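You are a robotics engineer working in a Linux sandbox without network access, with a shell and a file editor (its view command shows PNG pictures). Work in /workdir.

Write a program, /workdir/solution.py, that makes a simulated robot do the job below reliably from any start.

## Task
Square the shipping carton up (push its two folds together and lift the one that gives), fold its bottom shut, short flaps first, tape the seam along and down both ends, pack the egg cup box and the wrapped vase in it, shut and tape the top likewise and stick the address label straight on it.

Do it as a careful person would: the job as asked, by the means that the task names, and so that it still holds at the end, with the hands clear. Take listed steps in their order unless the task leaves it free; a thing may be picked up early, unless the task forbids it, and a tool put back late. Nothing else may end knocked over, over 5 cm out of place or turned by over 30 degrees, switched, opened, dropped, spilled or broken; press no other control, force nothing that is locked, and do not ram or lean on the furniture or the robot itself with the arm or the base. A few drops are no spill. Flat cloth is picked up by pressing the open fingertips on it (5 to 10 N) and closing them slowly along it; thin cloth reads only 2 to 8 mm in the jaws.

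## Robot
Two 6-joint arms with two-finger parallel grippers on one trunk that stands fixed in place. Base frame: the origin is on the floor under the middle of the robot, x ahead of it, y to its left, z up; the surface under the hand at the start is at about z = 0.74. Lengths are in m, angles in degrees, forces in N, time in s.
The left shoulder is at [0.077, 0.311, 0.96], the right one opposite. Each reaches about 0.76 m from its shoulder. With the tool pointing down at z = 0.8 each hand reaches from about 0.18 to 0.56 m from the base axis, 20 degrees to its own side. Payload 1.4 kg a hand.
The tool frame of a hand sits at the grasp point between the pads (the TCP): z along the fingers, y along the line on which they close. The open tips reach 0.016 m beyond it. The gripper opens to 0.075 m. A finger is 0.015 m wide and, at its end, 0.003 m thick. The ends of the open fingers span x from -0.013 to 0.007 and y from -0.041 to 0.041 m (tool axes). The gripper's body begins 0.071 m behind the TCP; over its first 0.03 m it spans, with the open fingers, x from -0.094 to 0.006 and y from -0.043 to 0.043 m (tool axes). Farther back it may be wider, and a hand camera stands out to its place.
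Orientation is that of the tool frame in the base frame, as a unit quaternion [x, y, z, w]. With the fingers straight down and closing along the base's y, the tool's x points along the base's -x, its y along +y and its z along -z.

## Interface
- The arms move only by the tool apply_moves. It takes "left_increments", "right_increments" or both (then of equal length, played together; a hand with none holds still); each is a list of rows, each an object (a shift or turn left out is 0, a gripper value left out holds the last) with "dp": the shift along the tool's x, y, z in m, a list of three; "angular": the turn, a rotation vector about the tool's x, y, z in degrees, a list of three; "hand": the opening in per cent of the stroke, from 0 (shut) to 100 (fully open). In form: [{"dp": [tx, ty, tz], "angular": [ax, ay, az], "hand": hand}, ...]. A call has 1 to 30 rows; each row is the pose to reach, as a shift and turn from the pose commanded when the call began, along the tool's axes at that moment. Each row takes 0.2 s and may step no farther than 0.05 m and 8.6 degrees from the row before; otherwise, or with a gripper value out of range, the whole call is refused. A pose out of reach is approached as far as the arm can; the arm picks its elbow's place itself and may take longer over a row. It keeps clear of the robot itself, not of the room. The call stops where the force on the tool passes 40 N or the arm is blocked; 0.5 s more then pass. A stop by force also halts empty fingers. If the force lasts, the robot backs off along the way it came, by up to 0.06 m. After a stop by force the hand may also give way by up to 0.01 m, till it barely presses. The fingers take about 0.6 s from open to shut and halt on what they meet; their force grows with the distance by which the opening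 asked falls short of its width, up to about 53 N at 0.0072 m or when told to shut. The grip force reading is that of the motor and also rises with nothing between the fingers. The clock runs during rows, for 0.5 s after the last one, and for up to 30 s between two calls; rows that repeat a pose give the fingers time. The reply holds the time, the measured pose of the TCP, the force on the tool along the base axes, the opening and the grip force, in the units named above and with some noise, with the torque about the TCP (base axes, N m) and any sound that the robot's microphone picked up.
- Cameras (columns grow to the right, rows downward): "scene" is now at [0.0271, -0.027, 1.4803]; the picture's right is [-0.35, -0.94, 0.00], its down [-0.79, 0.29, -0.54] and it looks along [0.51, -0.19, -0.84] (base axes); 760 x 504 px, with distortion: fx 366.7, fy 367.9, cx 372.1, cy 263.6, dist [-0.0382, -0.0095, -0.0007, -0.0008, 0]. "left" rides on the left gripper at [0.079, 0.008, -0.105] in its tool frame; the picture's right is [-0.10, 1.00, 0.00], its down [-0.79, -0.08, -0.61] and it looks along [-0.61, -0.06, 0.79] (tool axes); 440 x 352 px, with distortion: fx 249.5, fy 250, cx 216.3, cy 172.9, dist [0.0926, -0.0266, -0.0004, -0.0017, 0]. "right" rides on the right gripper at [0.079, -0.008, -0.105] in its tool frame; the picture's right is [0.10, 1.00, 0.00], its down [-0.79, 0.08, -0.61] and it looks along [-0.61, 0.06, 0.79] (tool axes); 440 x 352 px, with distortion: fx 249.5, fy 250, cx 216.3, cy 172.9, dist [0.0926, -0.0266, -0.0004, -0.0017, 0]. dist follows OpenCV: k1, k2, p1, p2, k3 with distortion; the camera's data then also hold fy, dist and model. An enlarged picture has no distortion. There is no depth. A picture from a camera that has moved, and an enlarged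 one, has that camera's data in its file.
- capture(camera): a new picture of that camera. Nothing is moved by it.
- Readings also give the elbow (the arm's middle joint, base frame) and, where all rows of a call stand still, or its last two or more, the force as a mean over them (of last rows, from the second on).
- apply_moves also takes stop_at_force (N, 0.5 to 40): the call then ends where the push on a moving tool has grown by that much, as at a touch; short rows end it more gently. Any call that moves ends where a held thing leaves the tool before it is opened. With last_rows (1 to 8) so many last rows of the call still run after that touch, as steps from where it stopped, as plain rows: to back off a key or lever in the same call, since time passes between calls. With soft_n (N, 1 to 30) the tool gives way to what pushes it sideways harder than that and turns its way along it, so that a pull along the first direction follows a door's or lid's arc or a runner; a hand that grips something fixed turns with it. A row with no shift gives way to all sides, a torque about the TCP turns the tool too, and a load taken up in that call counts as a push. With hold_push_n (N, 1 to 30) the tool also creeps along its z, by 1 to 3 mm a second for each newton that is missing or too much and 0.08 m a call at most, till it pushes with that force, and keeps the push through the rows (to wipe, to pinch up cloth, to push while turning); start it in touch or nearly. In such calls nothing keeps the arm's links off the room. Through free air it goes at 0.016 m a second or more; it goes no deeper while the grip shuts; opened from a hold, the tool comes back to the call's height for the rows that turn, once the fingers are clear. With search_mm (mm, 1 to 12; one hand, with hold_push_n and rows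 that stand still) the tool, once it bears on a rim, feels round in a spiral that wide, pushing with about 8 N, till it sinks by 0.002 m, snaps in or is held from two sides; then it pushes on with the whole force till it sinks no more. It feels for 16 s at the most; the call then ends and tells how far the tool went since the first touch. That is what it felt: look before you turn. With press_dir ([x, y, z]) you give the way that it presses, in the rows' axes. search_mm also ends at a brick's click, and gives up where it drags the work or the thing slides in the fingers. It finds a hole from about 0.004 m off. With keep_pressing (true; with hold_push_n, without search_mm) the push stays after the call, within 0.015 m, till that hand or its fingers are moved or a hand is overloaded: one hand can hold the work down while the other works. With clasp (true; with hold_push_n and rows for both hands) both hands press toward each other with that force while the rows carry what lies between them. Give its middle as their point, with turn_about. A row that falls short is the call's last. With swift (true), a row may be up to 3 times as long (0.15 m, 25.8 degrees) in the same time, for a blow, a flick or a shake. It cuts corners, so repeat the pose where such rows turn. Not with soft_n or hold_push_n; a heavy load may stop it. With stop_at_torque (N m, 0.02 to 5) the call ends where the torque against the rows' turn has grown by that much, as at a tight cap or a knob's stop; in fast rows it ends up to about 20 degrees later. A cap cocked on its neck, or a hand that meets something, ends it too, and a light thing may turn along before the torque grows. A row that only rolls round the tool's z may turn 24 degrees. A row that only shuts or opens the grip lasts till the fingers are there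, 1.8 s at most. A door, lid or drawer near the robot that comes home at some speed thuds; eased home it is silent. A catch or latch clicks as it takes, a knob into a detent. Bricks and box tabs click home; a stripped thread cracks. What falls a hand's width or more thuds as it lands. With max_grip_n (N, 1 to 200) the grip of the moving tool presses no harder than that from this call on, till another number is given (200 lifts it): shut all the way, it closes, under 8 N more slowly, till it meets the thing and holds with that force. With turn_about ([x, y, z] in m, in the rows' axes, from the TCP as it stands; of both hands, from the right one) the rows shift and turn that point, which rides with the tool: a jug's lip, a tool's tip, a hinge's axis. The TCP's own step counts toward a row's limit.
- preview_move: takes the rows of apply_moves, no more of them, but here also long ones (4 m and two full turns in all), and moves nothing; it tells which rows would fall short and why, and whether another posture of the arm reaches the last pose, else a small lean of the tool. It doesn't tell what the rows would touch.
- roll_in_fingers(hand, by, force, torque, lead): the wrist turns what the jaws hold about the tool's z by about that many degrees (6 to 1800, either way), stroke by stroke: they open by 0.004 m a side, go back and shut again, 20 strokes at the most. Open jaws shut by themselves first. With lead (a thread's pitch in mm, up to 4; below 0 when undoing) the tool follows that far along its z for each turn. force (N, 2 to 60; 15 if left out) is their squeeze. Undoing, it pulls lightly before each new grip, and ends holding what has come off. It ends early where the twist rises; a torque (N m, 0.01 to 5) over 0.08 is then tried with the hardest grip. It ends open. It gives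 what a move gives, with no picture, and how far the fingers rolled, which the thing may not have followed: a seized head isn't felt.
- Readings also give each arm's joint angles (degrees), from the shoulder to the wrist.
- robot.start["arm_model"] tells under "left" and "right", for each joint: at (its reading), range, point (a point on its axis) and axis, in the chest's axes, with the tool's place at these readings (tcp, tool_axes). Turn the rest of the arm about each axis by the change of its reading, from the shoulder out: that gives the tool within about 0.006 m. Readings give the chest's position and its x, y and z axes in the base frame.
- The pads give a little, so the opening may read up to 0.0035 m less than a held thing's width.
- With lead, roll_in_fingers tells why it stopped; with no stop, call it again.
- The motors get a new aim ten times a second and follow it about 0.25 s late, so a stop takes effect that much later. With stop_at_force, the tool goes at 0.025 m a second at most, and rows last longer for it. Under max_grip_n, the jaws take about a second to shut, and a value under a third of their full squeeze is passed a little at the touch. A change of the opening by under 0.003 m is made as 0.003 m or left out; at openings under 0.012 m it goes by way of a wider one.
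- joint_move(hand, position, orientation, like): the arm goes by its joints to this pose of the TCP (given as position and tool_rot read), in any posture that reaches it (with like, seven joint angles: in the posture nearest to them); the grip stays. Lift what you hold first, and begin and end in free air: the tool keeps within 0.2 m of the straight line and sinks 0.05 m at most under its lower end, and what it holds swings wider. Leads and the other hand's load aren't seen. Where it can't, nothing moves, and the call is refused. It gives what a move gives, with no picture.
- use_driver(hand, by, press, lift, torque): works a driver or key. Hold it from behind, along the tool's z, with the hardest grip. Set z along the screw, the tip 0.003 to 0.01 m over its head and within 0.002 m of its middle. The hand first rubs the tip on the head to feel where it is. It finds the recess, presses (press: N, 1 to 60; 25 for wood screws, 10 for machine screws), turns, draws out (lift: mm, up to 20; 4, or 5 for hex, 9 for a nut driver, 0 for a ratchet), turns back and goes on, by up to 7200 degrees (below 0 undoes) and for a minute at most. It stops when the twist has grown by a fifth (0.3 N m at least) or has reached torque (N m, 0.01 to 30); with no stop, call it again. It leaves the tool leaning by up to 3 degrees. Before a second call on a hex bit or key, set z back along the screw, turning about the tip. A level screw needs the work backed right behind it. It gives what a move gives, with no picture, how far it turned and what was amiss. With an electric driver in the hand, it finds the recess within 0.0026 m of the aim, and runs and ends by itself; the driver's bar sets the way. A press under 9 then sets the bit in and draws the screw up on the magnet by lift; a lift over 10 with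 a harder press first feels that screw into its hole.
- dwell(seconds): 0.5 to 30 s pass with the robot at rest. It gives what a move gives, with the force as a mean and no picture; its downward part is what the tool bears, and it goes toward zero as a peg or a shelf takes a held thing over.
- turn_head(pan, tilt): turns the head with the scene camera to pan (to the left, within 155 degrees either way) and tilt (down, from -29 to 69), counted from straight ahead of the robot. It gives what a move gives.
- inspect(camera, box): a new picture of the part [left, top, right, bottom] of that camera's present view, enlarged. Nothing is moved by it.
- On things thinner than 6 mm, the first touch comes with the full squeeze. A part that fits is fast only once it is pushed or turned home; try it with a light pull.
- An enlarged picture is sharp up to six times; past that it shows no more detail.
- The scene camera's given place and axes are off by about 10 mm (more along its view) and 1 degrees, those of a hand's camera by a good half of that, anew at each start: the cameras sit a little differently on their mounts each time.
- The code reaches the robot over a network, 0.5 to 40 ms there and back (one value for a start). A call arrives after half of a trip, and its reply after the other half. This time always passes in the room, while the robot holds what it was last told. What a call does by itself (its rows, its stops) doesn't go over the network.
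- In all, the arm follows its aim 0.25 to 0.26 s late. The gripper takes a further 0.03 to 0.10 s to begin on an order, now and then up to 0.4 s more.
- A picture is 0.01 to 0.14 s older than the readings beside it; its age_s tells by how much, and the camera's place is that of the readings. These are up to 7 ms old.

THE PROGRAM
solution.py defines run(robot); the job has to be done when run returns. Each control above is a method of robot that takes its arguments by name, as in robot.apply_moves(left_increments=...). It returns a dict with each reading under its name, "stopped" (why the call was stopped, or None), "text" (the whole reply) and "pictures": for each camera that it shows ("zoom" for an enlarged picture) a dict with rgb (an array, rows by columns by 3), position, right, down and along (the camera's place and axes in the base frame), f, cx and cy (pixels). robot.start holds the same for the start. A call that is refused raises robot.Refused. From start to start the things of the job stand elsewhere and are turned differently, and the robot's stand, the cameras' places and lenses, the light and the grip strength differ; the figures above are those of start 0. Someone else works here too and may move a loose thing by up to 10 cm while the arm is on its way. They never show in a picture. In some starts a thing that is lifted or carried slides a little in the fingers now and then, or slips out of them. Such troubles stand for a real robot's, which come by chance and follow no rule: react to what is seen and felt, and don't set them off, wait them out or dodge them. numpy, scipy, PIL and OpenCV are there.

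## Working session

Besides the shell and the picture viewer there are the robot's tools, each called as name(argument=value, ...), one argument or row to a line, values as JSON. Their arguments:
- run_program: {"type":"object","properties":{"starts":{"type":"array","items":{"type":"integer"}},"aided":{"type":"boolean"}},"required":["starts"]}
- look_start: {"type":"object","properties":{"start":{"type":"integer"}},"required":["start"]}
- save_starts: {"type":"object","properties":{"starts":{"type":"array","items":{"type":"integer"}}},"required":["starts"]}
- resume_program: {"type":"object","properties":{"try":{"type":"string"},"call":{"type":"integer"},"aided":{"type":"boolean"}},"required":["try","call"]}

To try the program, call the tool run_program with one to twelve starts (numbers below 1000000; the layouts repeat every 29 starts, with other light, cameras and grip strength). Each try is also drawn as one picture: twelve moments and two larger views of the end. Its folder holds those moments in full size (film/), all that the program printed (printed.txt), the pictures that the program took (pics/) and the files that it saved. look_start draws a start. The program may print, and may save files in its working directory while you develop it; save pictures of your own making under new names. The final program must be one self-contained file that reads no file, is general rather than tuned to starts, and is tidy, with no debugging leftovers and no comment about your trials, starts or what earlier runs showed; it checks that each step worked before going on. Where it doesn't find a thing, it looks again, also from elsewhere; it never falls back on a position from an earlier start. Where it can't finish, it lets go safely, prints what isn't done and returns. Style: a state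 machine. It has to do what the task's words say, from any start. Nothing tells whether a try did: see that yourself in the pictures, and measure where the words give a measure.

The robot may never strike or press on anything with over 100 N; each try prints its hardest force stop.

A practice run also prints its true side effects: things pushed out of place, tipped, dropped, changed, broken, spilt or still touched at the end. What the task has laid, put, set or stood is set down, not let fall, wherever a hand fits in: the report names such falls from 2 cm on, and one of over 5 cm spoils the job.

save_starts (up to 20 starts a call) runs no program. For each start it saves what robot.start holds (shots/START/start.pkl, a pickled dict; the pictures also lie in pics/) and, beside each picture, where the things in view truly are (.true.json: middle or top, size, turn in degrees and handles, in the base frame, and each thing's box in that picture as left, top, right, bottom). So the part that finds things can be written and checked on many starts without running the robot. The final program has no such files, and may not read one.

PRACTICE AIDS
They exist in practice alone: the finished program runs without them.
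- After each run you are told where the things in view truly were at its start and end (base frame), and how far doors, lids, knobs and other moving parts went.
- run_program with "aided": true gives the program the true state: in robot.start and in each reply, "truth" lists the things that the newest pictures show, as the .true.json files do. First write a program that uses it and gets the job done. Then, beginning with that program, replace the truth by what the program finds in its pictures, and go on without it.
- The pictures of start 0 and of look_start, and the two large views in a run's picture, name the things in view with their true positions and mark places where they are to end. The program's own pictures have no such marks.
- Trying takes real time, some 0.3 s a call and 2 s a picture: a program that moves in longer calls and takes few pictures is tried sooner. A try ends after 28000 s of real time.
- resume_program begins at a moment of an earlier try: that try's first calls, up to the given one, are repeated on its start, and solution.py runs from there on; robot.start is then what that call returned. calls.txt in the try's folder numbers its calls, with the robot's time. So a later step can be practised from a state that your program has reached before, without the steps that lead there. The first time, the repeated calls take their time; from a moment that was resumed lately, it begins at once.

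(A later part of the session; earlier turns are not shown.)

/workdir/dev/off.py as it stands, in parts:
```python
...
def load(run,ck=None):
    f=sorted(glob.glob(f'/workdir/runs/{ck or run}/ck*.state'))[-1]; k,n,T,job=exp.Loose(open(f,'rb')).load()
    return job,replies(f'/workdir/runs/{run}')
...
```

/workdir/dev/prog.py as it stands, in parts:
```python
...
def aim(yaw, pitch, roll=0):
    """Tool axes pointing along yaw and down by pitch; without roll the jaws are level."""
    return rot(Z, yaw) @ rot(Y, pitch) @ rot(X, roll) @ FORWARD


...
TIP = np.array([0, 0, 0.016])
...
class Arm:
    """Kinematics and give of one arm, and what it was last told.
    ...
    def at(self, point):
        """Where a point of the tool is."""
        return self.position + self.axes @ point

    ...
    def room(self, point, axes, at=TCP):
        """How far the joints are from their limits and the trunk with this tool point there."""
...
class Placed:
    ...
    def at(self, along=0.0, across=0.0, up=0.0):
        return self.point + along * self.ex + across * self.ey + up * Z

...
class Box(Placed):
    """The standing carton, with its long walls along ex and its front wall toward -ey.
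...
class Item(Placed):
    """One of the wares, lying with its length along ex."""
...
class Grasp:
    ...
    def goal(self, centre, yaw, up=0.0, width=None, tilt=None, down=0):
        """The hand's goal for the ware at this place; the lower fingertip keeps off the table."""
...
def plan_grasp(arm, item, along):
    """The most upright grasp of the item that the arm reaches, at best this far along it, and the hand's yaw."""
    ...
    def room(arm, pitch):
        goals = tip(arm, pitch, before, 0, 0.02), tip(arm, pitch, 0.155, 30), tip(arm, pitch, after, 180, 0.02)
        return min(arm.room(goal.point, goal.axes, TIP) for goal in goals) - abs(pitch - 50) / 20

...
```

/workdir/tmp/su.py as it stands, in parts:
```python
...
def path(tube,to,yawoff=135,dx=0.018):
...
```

View /workdir/tmp/c.png

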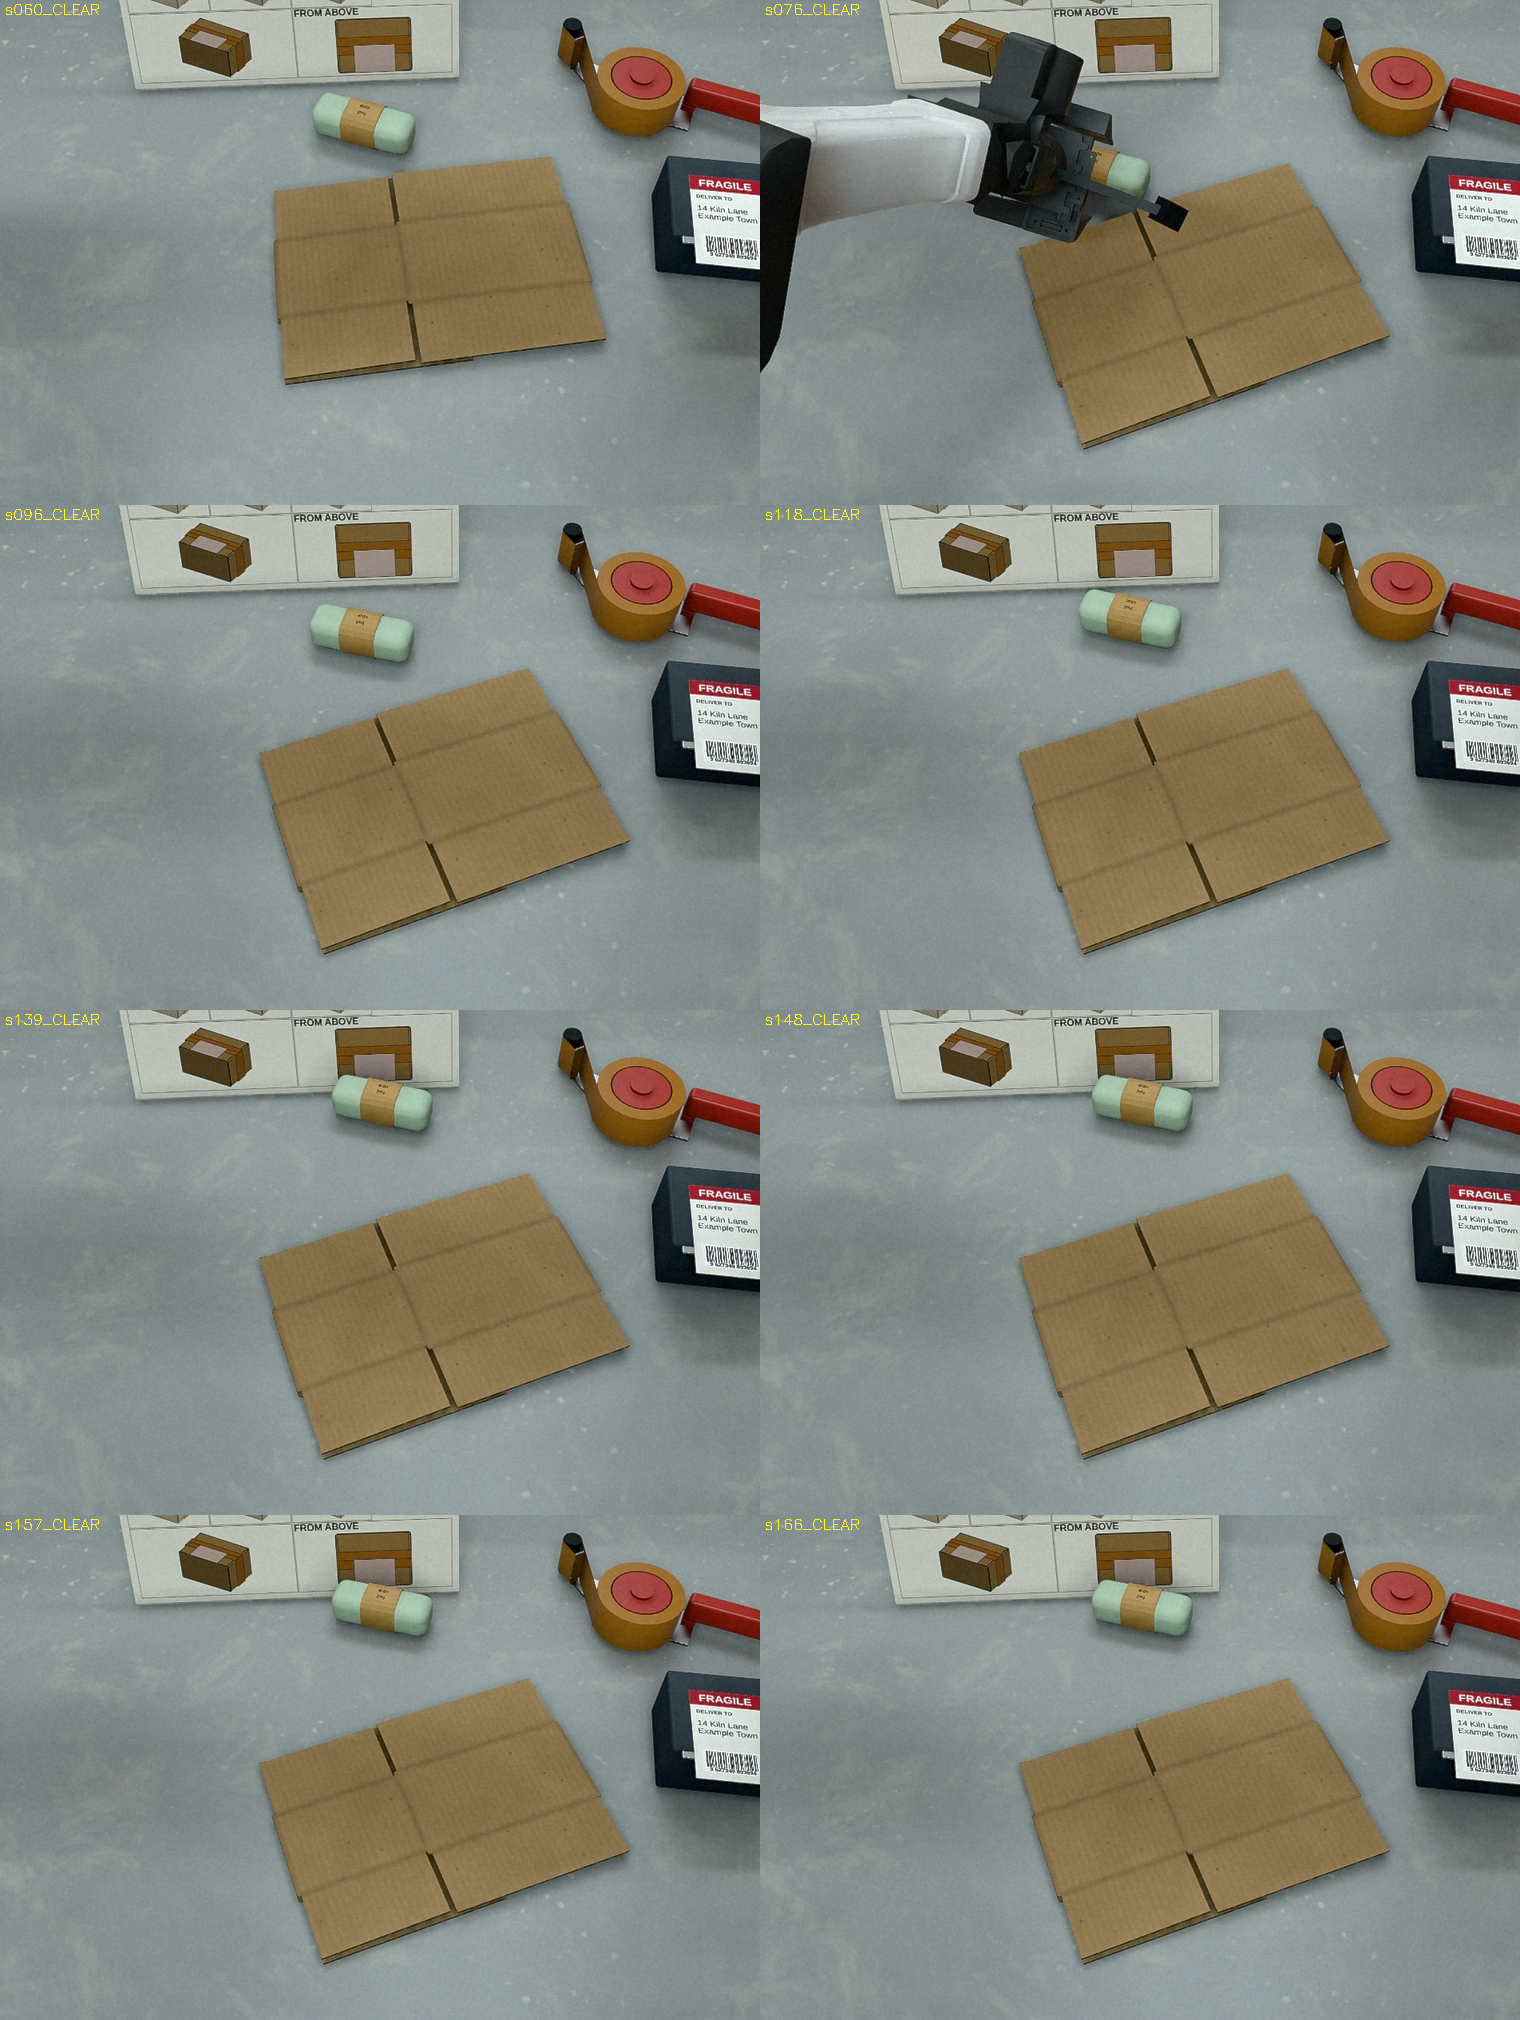

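```bash
cd /workdir; for r in 128_start20 128_start23 130_start23 134_start1180 137_start1180 137_start1183 138_start1183 138_start2920; do echo "## $r"; grep -B3 -A22 "draw_nearer" runs/$r/trace.txt | grep -v "^--" | awk '/find_item/ || /draw_nearer/ || /lift:/ || (/take_hold/ && !/w7[45]/)' | cut -c1-110 | awk '!s[$0]++' | head -16; done; cat > tmp/gp.py <<'E'
import sys; sys.path.insert(0,'dev')
import prog as P, numpy as np
arm=P.Arm('left')
for x,y,yaw,w in ((0.698,0.063,70,P.VASE),(0.66,0.078,71,P.VASE),(0.625,0.094,71,P.VASE),(0.60,0.104,71,P.VASE),(0.58,0.11,71,P.VASE),(0.56,0.12,71,P.VASE),(0.715,0.056,72,P.VASE)):
    g,yw=P.plan_grasp(arm,P.Item(w,x,y,yaw),0)
    print(x,y,g.lean,g.tilt,g.along,yw,g.goal(P.Item(w,x,y,yaw).centre,yw).point)
E
python3 tmp/gp.py
```

```text
## 128_start20
74 take_hold:1330 | l [0.677,0.148,0.76] d[2,-2,2] r0 F[-4,1,0] w60.0
75 take_hold:1332 | l [0.672,0.15,0.776] d[2,-2,2] r1 F[-1,1,4] w56.9
76 draw_nearer:1348 | l [0.648,0.157,0.777] d[8,-2,4] r2 F[4,-2,2] w56.5
77 draw_nearer:1348 | l [0.616,0.165,0.777] d[5,-1,4] r1 F[4,0,3] w56.5
78 draw_nearer:1348 | l [0.587,0.171,0.777] d[5,-1,4] r1 F[4,0,3] w56.4
79 draw_nearer:1350 | l [0.583,0.172,0.774] d[1,0,1] r1 F[3,0,2] w74.8
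80 draw_nearer:1352 | l [0.558,0.205,0.858] d[2,-2,-1] r0 F[2,0,0] w75.0
86 find_item ([0.578, 0.172], 66) wrapped vase err [-2.0, 2.0] -0.1
92 take_hold:1330 | l [0.576,0.174,0.748] d[-4,0,-6] r1 F[-2,2,0] w60.0
93 take_hold:1331 | l [0.582,0.172,0.772] d[3,-2,2] r1 F[-1,0,0] w60.0
94 take_hold:1331 | l [0.573,0.176,0.764] d[-5,1,-6] r1 F[3,0,0] w60.0
95 take_hold:1331 | l [0.577,0.174,0.767] d[-1,0,-3] r0 F[-1,1,-1] w60.0
96 take_hold:1332 | l [0.579,0.173,0.769] d[1,-1,-1] r0 F[1,0,1] w46.6
97 lift:1340 | l [0.583,0.19,0.854] d[2,-5,-10] r1 F[0,-1,-3] w46.5
## 128_start23
74 take_hold:1330 | l [0.7,0.18,0.767] d[-1,-1,2] r0 F[-4,0,0] w67.8
75 take_hold:1332 | l [0.696,0.18,0.783] d[3,-1,5] r1 F[-5,0,2] w53.7
76 draw_nearer:1348 | l [0.671,0.184,0.786] d[8,-2,8] r2 F[1,0,3] w42.3
77 draw_nearer:1348 | l [0.641,0.19,0.789] d[7,-2,11] r2 F[2,-2,4] w32.1
78 draw_nearer:1348 | l [0.616,0.196,0.791] d[12,-1,12] r3 F[1,-2,6] w24.3
79 draw_nearer:1350 | l [0.601,0.199,0.779] d[-4,1,1] r1 F[2,-2,1] w75.0
80 draw_nearer:1352 | l [0.559,0.176,0.858] d[4,0,0] r0 F[2,0,0] w75.0
85 find_item ([0.639, 0.197], 92) egg cup box err [-5.0, 1.0] 0.1
91 take_hold:1330 | l [0.647,0.195,0.759] d[4,-1,4] r1 F[-4,1,0] w68.1
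92 take_hold:1331 | l [0.641,0.195,0.773] d[3,0,2] r1 F[-3,0,1] w68.1
93 take_hold:1331 | l [0.639,0.195,0.772] d[1,0,1] r0 F[-3,0,0] w68.1
94 take_hold:1332 | l [0.639,0.195,0.773] d[1,0,2] r0 F[-1,-1,2] w60.9
95 lift:1340 | l [0.607,0.179,0.844] d[-5,4,-17] r3 F[1,0,-2] w56.4
## 130_start23
76 take_hold:1342 | l [0.701,0.178,0.767] d[1,-2,2] r0 F[-5,0,2] w67.8
77 take_hold:1343 | l [0.692,0.18,0.78] d[1,0,2] r0 F[-1,0,1] w67.8
78 take_hold:1344 | l [0.694,0.182,0.782] d[3,1,4] r1 F[2,0,2] w59.7
79 draw_nearer:1360 | l [0.667,0.185,0.785] d[5,-1,7] r1 F[2,0,2] w48.0
80 draw_nearer:1360 | l [0.64,0.19,0.788] d[8,-2,9] r2 F[3,-1,2] w37.5
81 draw_nearer:1360 | l [0.612,0.194,0.791] d[9,-3,12] r3 F[3,0,4] w25.8
82 draw_nearer:1362 | l [0.599,0.196,0.78] d[-4,-1,1] r1 F[1,0,1] w74.7
83 draw_nearer:1364 | l [0.556,0.176,0.859] d[3,0,1] r0 F[2,0,0] w74.7
88 find_item ([0.634, 0.193], 92) egg cup box err [-5.0, 2.0] -0.2
96 take_hold:1342 | l [0.647,0.19,0.764] d[9,-1,9] r2 F[0,0,1] w67.8
97 take_hold:1343 | l [0.639,0.191,0.777] d[6,0,6] r1 F[-2,0,2] w67.8
98 take_hold:1343 | l [0.629,0.191,0.768] d[-4,0,-3] r1 F[1,0,1] w67.8
99 take_hold:1343 | l [0.628,0.192,0.763] d[-5,1,-8] r2 F[-3,1,4] w67.5
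100 take_hold:1344 | l [0.627,0.191,0.762] d[-6,0,-8] r2 F[-1,0,6] w61.5
101 lift:1352 | l [0.588,0.176,0.819] d[-20,6,-42] r7 F[0,0,-2] w54.3
## 134_start1180
94 take_hold:1362 | l [0.675,0.145,0.758] d[-1,0,0] r0 F[0,0,0] w60.0
95 take_hold:1364 | l [0.67,0.148,0.773] d[0,-1,0] r0 F[-3,1,3] w57.1
96 draw_nearer:1380 | l [0.644,0.154,0.775] d[3,-1,2] r1 F[4,-1,2] w56.8
97 draw_nearer:1380 | l [0.613,0.162,0.774] d[1,0,1] r0 F[4,-1,2] w56.5
98 draw_nearer:1380 | l [0.585,0.17,0.774] d[3,1,1] r0 F[3,0,3] w56.5
99 draw_nearer:1382 | l [0.583,0.171,0.773] d[0,2,-1] r0 F[2,0,2] w74.5
100 draw_nearer:1384 | l [0.558,0.202,0.859] d[2,-1,1] r0 F[2,-2,0] w74.5
106 find_item ([0.58, 0.174], 65) wrapped vase err [-1.0, 1.0] -0.2
111 take_hold:1362 | l [0.583,0.173,0.757] d[1,-1,3] r1 F[0,0,1] w59.4
112 take_hold:1363 | l [0.578,0.176,0.767] d[-3,1,-3] r1 F[-4,1,0] w59.4
113 take_hold:1363 | l [0.58,0.176,0.77] d[-1,1,0] r0 F[-3,0,0] w59.4
114 take_hold:1364 | l [0.581,0.176,0.772] d[0,1,2] r0 F[-3,0,3] w46.7
115 lift:1372 | l [0.582,0.193,0.846] d[-1,-3,-17] r1 F[1,-1,-2] w46.7
## 137_start1180
73 take_hold:1380 | l [0.677,0.146,0.76] d[1,0,1] r0 F[-2,0,2] w60.0
74 take_hold:1382 | l [0.673,0.148,0.778] d[4,-1,5] r1 F[-4,2,4] w54.8
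75 draw_nearer:1398 | l [0.653,0.154,0.779] d[12,-2,6] r3 F[4,-1,4] w54.8
76 draw_nearer:1398 | l [0.618,0.163,0.779] d[6,0,6] r2 F[2,0,4] w54.8
77 draw_nearer:1398 | l [0.588,0.168,0.779] d[5,-1,6] r1 F[4,0,3] w54.5
78 draw_nearer:1400 | l [0.58,0.171,0.774] d[-3,1,1] r1 F[3,0,0] w74.8
79 draw_nearer:1402 | l [0.557,0.201,0.859] d[1,-2,0] r0 F[2,-1,0] w74.5
85 find_item ([0.579, 0.169], 65) wrapped vase err [-2.0, 0.0] 0.1
94 take_hold:1380 | l [0.578,0.173,0.748] d[-3,3,-6] r1 F[0,0,0] w59.7
95 take_hold:1381 | l [0.574,0.173,0.765] d[-6,2,-5] r1 F[-4,2,0] w59.7
96 take_hold:1381 | l [0.58,0.17,0.771] d[-1,0,1] r1 F[-3,1,0] w59.7
97 take_hold:1382 | l [0.58,0.17,0.772] d[0,0,2] r0 F[0,0,2] w46.7
98 lift:1390 | l [0.585,0.188,0.855] d[2,-3,-8] r0 F[-1,0,-1] w46.7
## 137_start1183
75 take_hold:1380 | l [0.703,0.182,0.767] d[2,1,2] r1 F[-2,0,1] w68.0
76 take_hold:1382 | l [0.695,0.182,0.782] d[2,1,4] r1 F[-3,0,4] w63.8
77 draw_nearer:1398 | l [0.671,0.185,0.783] d[8,-2,4] r2 F[4,0,2] w63.8
78 draw_nearer:1398 | l [0.638,0.191,0.782] d[4,-1,4] r1 F[3,-1,2] w63.8
79 draw_nearer:1398 | l [0.609,0.197,0.783] d[4,-1,4] r1 F[3,0,2] w63.8
80 draw_nearer:1400 | l [0.604,0.198,0.778] d[-1,0,0] r0 F[1,-1,-1] w74.8
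81 draw_nearer:1402 | l [0.557,0.176,0.858] d[2,-1,0] r0 F[2,0,0] w74.8
86 find_item ([0.601, 0.201], 91) egg cup box err [-3.0, 3.0] -0.3
94 take_hold:1380 | l [0.606,0.198,0.755] d[2,-1,0] r0 F[-3,0,1] w67.8
95 take_hold:1382 | l [0.605,0.198,0.771] d[3,-1,0] r1 F[-2,0,0] w57.0
96 lift:1390 | l [0.586,0.18,0.842] d[-2,1,-22] r2 F[2,0,-2] w57.0
## 138_start1183
76 take_hold:1393 | l [0.694,0.18,0.781] d[0,-1,3] r0 F[-4,1,2] w67.8
77 take_hold:1393 | l [0.696,0.181,0.781] d[3,0,2] r1 F[-4,0,2] w68.0
78 take_hold:1394 | l [0.699,0.181,0.783] d[6,-1,4] r1 F[-3,0,4] w58.3
79 draw_nearer:1410 | l [0.673,0.185,0.784] d[9,-2,6] r2 F[1,-1,4] w51.9
80 draw_nearer:1410 | l [0.642,0.191,0.786] d[8,-2,8] r2 F[3,-1,4] w45.5
81 draw_nearer:1410 | l [0.614,0.198,0.787] d[9,0,9] r2 F[1,-1,4] w40.7
82 draw_nearer:1412 | l [0.603,0.199,0.779] d[-2,1,1] r0 F[0,0,4] w74.8
83 draw_nearer:1414 | l [0.558,0.179,0.859] d[3,1,1] r1 F[2,0,1] w74.8
88 find_item ([0.628, 0.201], 90) egg cup box err [-2.0, 2.0] 0.3
94 take_hold:1392 | l [0.633,0.198,0.766] d[4,-1,5] r1 F[-3,0,1] w67.8
95 take_hold:1393 | l [0.629,0.198,0.781] d[4,-1,5] r1 F[-1,0,0] w67.8
96 take_hold:1393 | l [0.625,0.199,0.776] d[0,0,0] r0 F[0,0,1] w67.8
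97 take_hold:1394 | l [0.626,0.199,0.777] d[1,0,0] r1 F[-2,0,2] w60.1
98 lift:1402 | l [0.594,0.181,0.853] d[-5,2,-14] r2 F[1,0,-2] w59.8
## 138_start2920
76 take_hold:1393 | l [0.675,0.151,0.772] d[4,-1,-1] r1 F[2,0,0] w60.2
77 take_hold:1393 | l [0.665,0.154,0.774] d[-5,1,1] r2 F[-1,-1,0] w60.2
78 take_hold:1394 | l [0.666,0.154,0.775] d[-5,2,2] r2 F[4,-1,1] w57.0
79 draw_nearer:1410 | l [0.64,0.161,0.777] d[-2,2,4] r1 F[4,-1,3] w54.4
80 draw_nearer:1410 | l [0.625,0.165,0.782] d[13,-1,9] r3 F[4,0,3] w51.2
81 draw_nearer:1410 | l [0.592,0.169,0.782] d[9,-3,9] r2 F[4,-2,3] w50.9
82 draw_nearer:1412 | l [0.583,0.17,0.774] d[0,-2,1] r1 F[2,0,1] w74.9
83 draw_nearer:1414 | l [0.559,0.205,0.859] d[2,-2,0] r1 F[2,-1,0] w74.9
88 find_item ([0.58, 0.17], 65) wrapped vase err [1.0, 1.0] 0.1
96 take_hold:1392 | l [0.585,0.169,0.754] d[6,-2,0] r1 F[0,0,2] w60.2
97 take_hold:1393 | l [0.579,0.172,0.768] d[0,0,-2] r0 F[1,0,1] w60.2
98 take_hold:1394 | l [0.577,0.172,0.768] d[-2,0,-2] r1 F[2,0,2] w46.7
99 lift:1402 | l [0.581,0.19,0.848] d[0,-3,-16] r1 F[0,0,-2] w46.7
0.698 0.063 5 -36 0 70 [0.698    0.063    0.765007]
0.66 0.078 0 -28 0 71 [0.66       0.078      0.76049256]
0.625 0.094 0 -20 0 71 [0.625      0.094      0.75628666]
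0.6 0.104 0 -12 0 71 [0.6   0.104 0.754]
0.58 0.11 0 -8 0 71 [0.58  0.11  0.754]
0.56 0.12 0 -8 0 71 [0.56  0.12  0.754]
0.715 0.056 10 -40 0 72 [0.715      0.056      0.76742753]
```

```bash
cd /workdir; cat > tmp/gp.py <<'E'
import sys,json,glob; sys.path.insert(0,'dev')
import prog as P, numpy as np
arm=P.Arm('left')
done=set()
for d in sorted(glob.glob('shots/*'),key=lambda s:int(s.split('/')[1]) if s.split('/')[1].isdigit() else 0):
    n=d.split('/')[1]
    if not n.isdigit() or int(n)%29 in done: continue
    T={}
    for f in glob.glob(d+'/pics/*.true.json'):
        j=json.load(open(f)); j=j['things'] if isinstance(j,dict) and 'things' in j else j
        for t in j: T[t['name']]=t
    out=[]
    for w in (P.EGG_BOX,P.VASE):
        t=T.get(w.name)
        if not t: out.append('-'); continue
        c=t.get('middle') or t.get('top'); yaw=t.get('turn',t.get('turn_deg'))
        if yaw is None: print(t); raise SystemExit
        try:
            g,yw=P.plan_grasp(arm,P.Item(w,c[0],c[1],yaw),0); out.append((round(c[0],2),round(c[1],2),g.lean,g.tilt))
        except P.Trouble: out.append('X')
    if '-' not in out: done.add(int(n)%29)
    if '-' not in out: print(int(n)%29,out)
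E
python3 tmp/gp.py
cat > tmp/rm.py <<'E'
import sys; sys.path.insert(0,'dev')
import prog as P, numpy as np
from prog import *
arms=Arm('left'),Arm('right')
for bx in ((0.445,-0.005,-24),(0.43,-0.02,-29),(0.46,0.01,-19),(0.43,0.01,-29)):
  box=Box(*bx,0.11)
  for arm in arms:
    row=[]
    for yaw in (48,55,62,70,78):
      for pitch in (35,):
        row.append(round(min(arm.room(box.at(0,arm.side*(0.077-i),box.high+0.003+u),aim(box.yaw-yaw*arm.side,pitch),TIP) for box in (box,Box(*bx,0.179)) for i,u in ((-0.04,0.1),(-0.025,0.046),(0.02,0.045),(0.049,0)))))
    print(bx,arm.name,row)
E
python3 tmp/rm.py
```

```text
{'name': 'egg cup box', 'centre': [0.435, 0.176, 0.763], 'size': [0.1, 0.054, 0.046], 'yaw': -57.0, 'tilt': 0, 'foot_top_z': [0.74, 0.786], 'box': [35, 130, 105, 191]}
(0.445, -0.005, -24) left [43, 33, 20, 1, -90]
(0.445, -0.005, -24) right [29, 31, 34, 36, 38]
(0.43, -0.02, -29) left [40, 28, 14, -9, -90]
(0.43, -0.02, -29) right [27, 29, 29, 30, 31]
(0.46, 0.01, -19) left [44, 37, 25, 8, -90]
(0.46, 0.01, -19) right [31, 33, 35, 38, 41]
(0.43, 0.01, -29) left [35, 23, 8, -15, -90]
(0.43, 0.01, -29) right [23, 26, 28, 31, 34]
```

```bash
cd /workdir; sed -i "s/t.get('middle') or t.get('top')/t['centre']/; s/t.get('turn',t.get('turn_deg'))/t['yaw']/" tmp/gp.py; python3 tmp/gp.py; cat > tmp/rm.py <<'E'
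import sys; sys.path.insert(0,'dev')
import prog as P, numpy as np
from prog import *
arms=Arm('left'),Arm('right')
for high in (0.11,0.179):
 for bx in ((0.445,-0.005,-24),(0.487,0.025,-33),(0.52,0.05,-40),(0.55,0.0,-24),(0.38,-0.06,-30),(0.42,-0.09,-40),(0.45,0.09,-20),(0.58,0.05,-10),(0.445,0,-60)):
  box=Box(*bx,high)
  print(high,bx)
  for arm in arms:
    row=[]
    for pitch in (45,35):
      for yaw in (58,50,42,34,26):
        row.append('%d/%d'%tuple(round(arm.room(box.at(0,arm.side*(0.0765+off),box.high-0.05+u),aim(box.yaw-yaw*arm.side,pitch,-70*arm.side),TIP)) for off,u in ((0.05,0.1),(0.0,0))))
    print('   ',arm.name,*row)
E
python3 tmp/rm.py
```

```text
0 [(0.43, 0.18, 0, 0), (0.6, 0.14, 20, 0)]
1 [(0.33, 0.2, 0, 0), (0.55, 0.22, 5, 0)]
2 [(0.46, 0.31, 0, 0), (0.64, 0.29, 25, 0)]
3 [(0.61, 0.07, 30, 0), (0.53, 0.31, 0, 0)]
4 [(0.27, 0.15, 0, 0), (0.48, 0.3, 0, 0)]
5 [(0.39, 0.23, 0, 0), (0.55, 0.29, 0, 0)]
6 [(0.39, 0.19, 0, 0), (0.58, 0.26, 10, 0)]
7 [(0.36, 0.28, 0, 0), (0.54, 0.33, 0, 0)]
8 [(0.55, 0.25, 5, 0), (0.7, 0.06, 10, -36)]
9 [(0.36, 0.19, 0, 0), (0.53, 0.26, 0, 0)]
10 [(0.45, 0.23, 0, 0), (0.6, 0.26, 10, -4)]
11 [(0.36, 0.27, 0, 0), (0.6, 0.22, 15, 0)]
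12 [(0.53, 0.28, 0, 0), (0.64, 0.23, 0, -12)]
13 [(0.41, 0.3, 0, 0), (0.53, 0.33, 0, 0)]
14 [(0.43, 0.34, 0, 0), (0.58, 0.31, 10, 0)]
15 [(0.48, 0.16, 0, 0), (0.6, 0.18, 0, -8)]
16 [(0.3, 0.18, 0, 0), (0.48, 0.29, 0, 0)]
17 [(0.38, 0.22, 0, 0), (0.59, 0.21, 15, 0)]
18 [(0.46, 0.15, 0, 0), (0.61, 0.17, 0, -12)]
19 [(0.41, 0.18, 0, 0), (0.62, 0.22, 0, 8)]
20 [(0.54, 0.18, 5, 0), (0.68, 0.14, 0, 24)]
21 [(0.45, 0.31, 0, 0), (0.61, 0.33, 0, 8)]
22 [(0.51, 0.19, 0, 0), (0.64, 0.32, 30, 0)]
23 [(0.7, 0.18, 0, -28), (0.36, 0.33, 0, 0)]
24 [(0.47, 0.29, 0, 0), (0.63, 0.26, 0, -12)]
25 [(0.48, 0.25, 0, 0), (0.59, 0.33, 10, 4)]
26 [(0.51, 0.34, 0, 0), (0.69, 0.34, 45, 8)]
27 [(0.45, 0.29, 0, 0), (0.6, 0.31, 20, 0)]
28 [(0.57, 0.19, 0, -4), (0.51, 0.33, 0, 0)]
0.11 (0.445, -0.005, -24)
    left 38/47 48/50 51/54 56/53 59/51 35/38 38/42 43/47 48/53 55/51
    right 36/36 34/34 33/33 33/31 26/22 26/28 24/26 23/25 23/26 24/24
0.11 (0.487, 0.025, -33)
    left -90/23 2/39 27/48 41/52 51/56 -90/27 17/36 37/39 40/44 45/49
    right 42/39 39/36 31/28 22/19 12/9 32/37 31/35 32/30 24/22 14/12
0.11 (0.52, 0.05, -40)
    left -90/-90 -90/-90 -90/15 -90/33 14/46 -90/-90 -90/-90 -90/24 6/38 31/42
    right 37/34 29/28 20/19 11/10 0/-1 36/33 32/30 23/22 14/13 2/2
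0.11 (0.55, 0.0, -24)
    left -90/-6 -90/24 14/39 31/49 42/56 -90/15 10/36 33/45 46/51 53/57
    right 56/50 54/48 48/44 41/37 33/29 50/51 47/48 45/45 42/38 34/31
0.11 (0.38, -0.06, -30)
    left 45/45 49/45 51/44 50/43 49/41 36/39 40/44 45/46 51/45 51/43
    right 19/14 18/12 17/12 18/14 18/13 9/6 8/5 7/5 9/7 11/10
0.11 (0.42, -0.09, -40)
    left -90/32 22/44 38/43 48/43 48/42 11/36 35/39 40/44 45/45 50/43
    right 20/16 19/16 20/16 21/18 10/7 10/8 9/8 10/9 12/11 11/8
0.11 (0.45, 0.09, -20)
    left 30/45 42/47 48/50 51/55 56/53 33/34 35/37 38/41 42/46 48/46
    right 38/33 35/31 32/28 29/25 20/17 37/33 35/30 31/27 30/23 23/20
0.11 (0.58, 0.05, -10)
    left 2/30 26/43 39/53 49/60 57/60 23/40 41/45 47/51 53/58 60/61
    right 55/50 54/48 52/47 50/45 44/40 57/51 55/49 53/47 50/45 45/42
0.11 (0.445, 0, -60)
    left -90/-90 -90/-90 -90/-7 -90/25 -90/40 -90/-90 -90/-90 -90/-2 -90/31 11/37
    right 4/7 -9/-4 -22/-16 -35/-29 -48/-42 5/10 -9/-3 -25/-17 -41/-33 -56/-48
0.179 (0.445, -0.005, -24)
    left 22/47 34/50 44/54 53/53 59/51 33/38 38/42 43/47 48/53 55/53
    right 48/40 46/39 44/38 35/31 26/22 37/30 34/28 33/28 34/29 28/24
0.179 (0.487, 0.025, -33)
    left -90/13 -90/32 2/46 26/52 39/56 -90/21 -90/36 24/39 40/44 45/49
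    right 43/39 39/36 31/28 22/19 12/9 41/38 40/35 33/30 24/22 14/12
0.179 (0.52, 0.05, -40)
    left -90/-90 -90/-90 -90/0 -90/26 -90/40 -90/-90 -90/-90 -90/17 -90/38 16/42
    right 37/34 29/28 20/19 11/10 0/-1 36/33 32/30 23/22 14/13 2/2
0.179 (0.55, 0.0, -24)
    left -90/-90 -90/15 -90/32 12/44 28/52 -90/6 -90/32 18/45 35/51 47/57
    right 56/50 54/48 48/44 41/37 33/29 57/51 54/48 48/45 42/38 34/31
0.179 (0.38, -0.06, -30)
    left 30/45 41/45 50/44 50/43 49/41 36/39 40/44 45/46 51/45 51/43
    right 33/20 32/19 32/19 29/21 18/13 23/10 22/9 22/10 23/12 18/14
0.179 (0.42, -0.09, -40)
    left -90/25 -90/40 22/43 36/43 46/42 -90/34 20/39 38/44 45/45 50/43
    right 34/23 33/22 33/23 22/18 10/7 24/12 23/12 24/13 23/16 11/8
0.179 (0.45, 0.09, -20)
    left 15/45 27/47 38/50 47/55 55/58 20/34 35/37 38/41 42/46 48/49
    right 38/33 35/31 35/28 29/25 20/17 39/33 39/30 39/27 31/23 23/20
0.179 (0.58, 0.05, -10)
    left -90/23 2/37 24/48 36/56 45/60 0/37 28/45 43/51 53/58 60/61
    right 48/50 54/48 52/47 50/45 44/40 57/51 55/49 53/47 50/45 45/42
0.179 (0.445, 0, -60)
    left -90/-90 -90/-90 -90/-90 -90/16 -90/34 -90/-90 -90/-90 -90/-90 -90/25 -90/37
    right 4/7 -9/-4 -22/-16 -35/-29 -48/-42 5/10 -9/-3 -25/-17 -41/-33 -56/-48
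```

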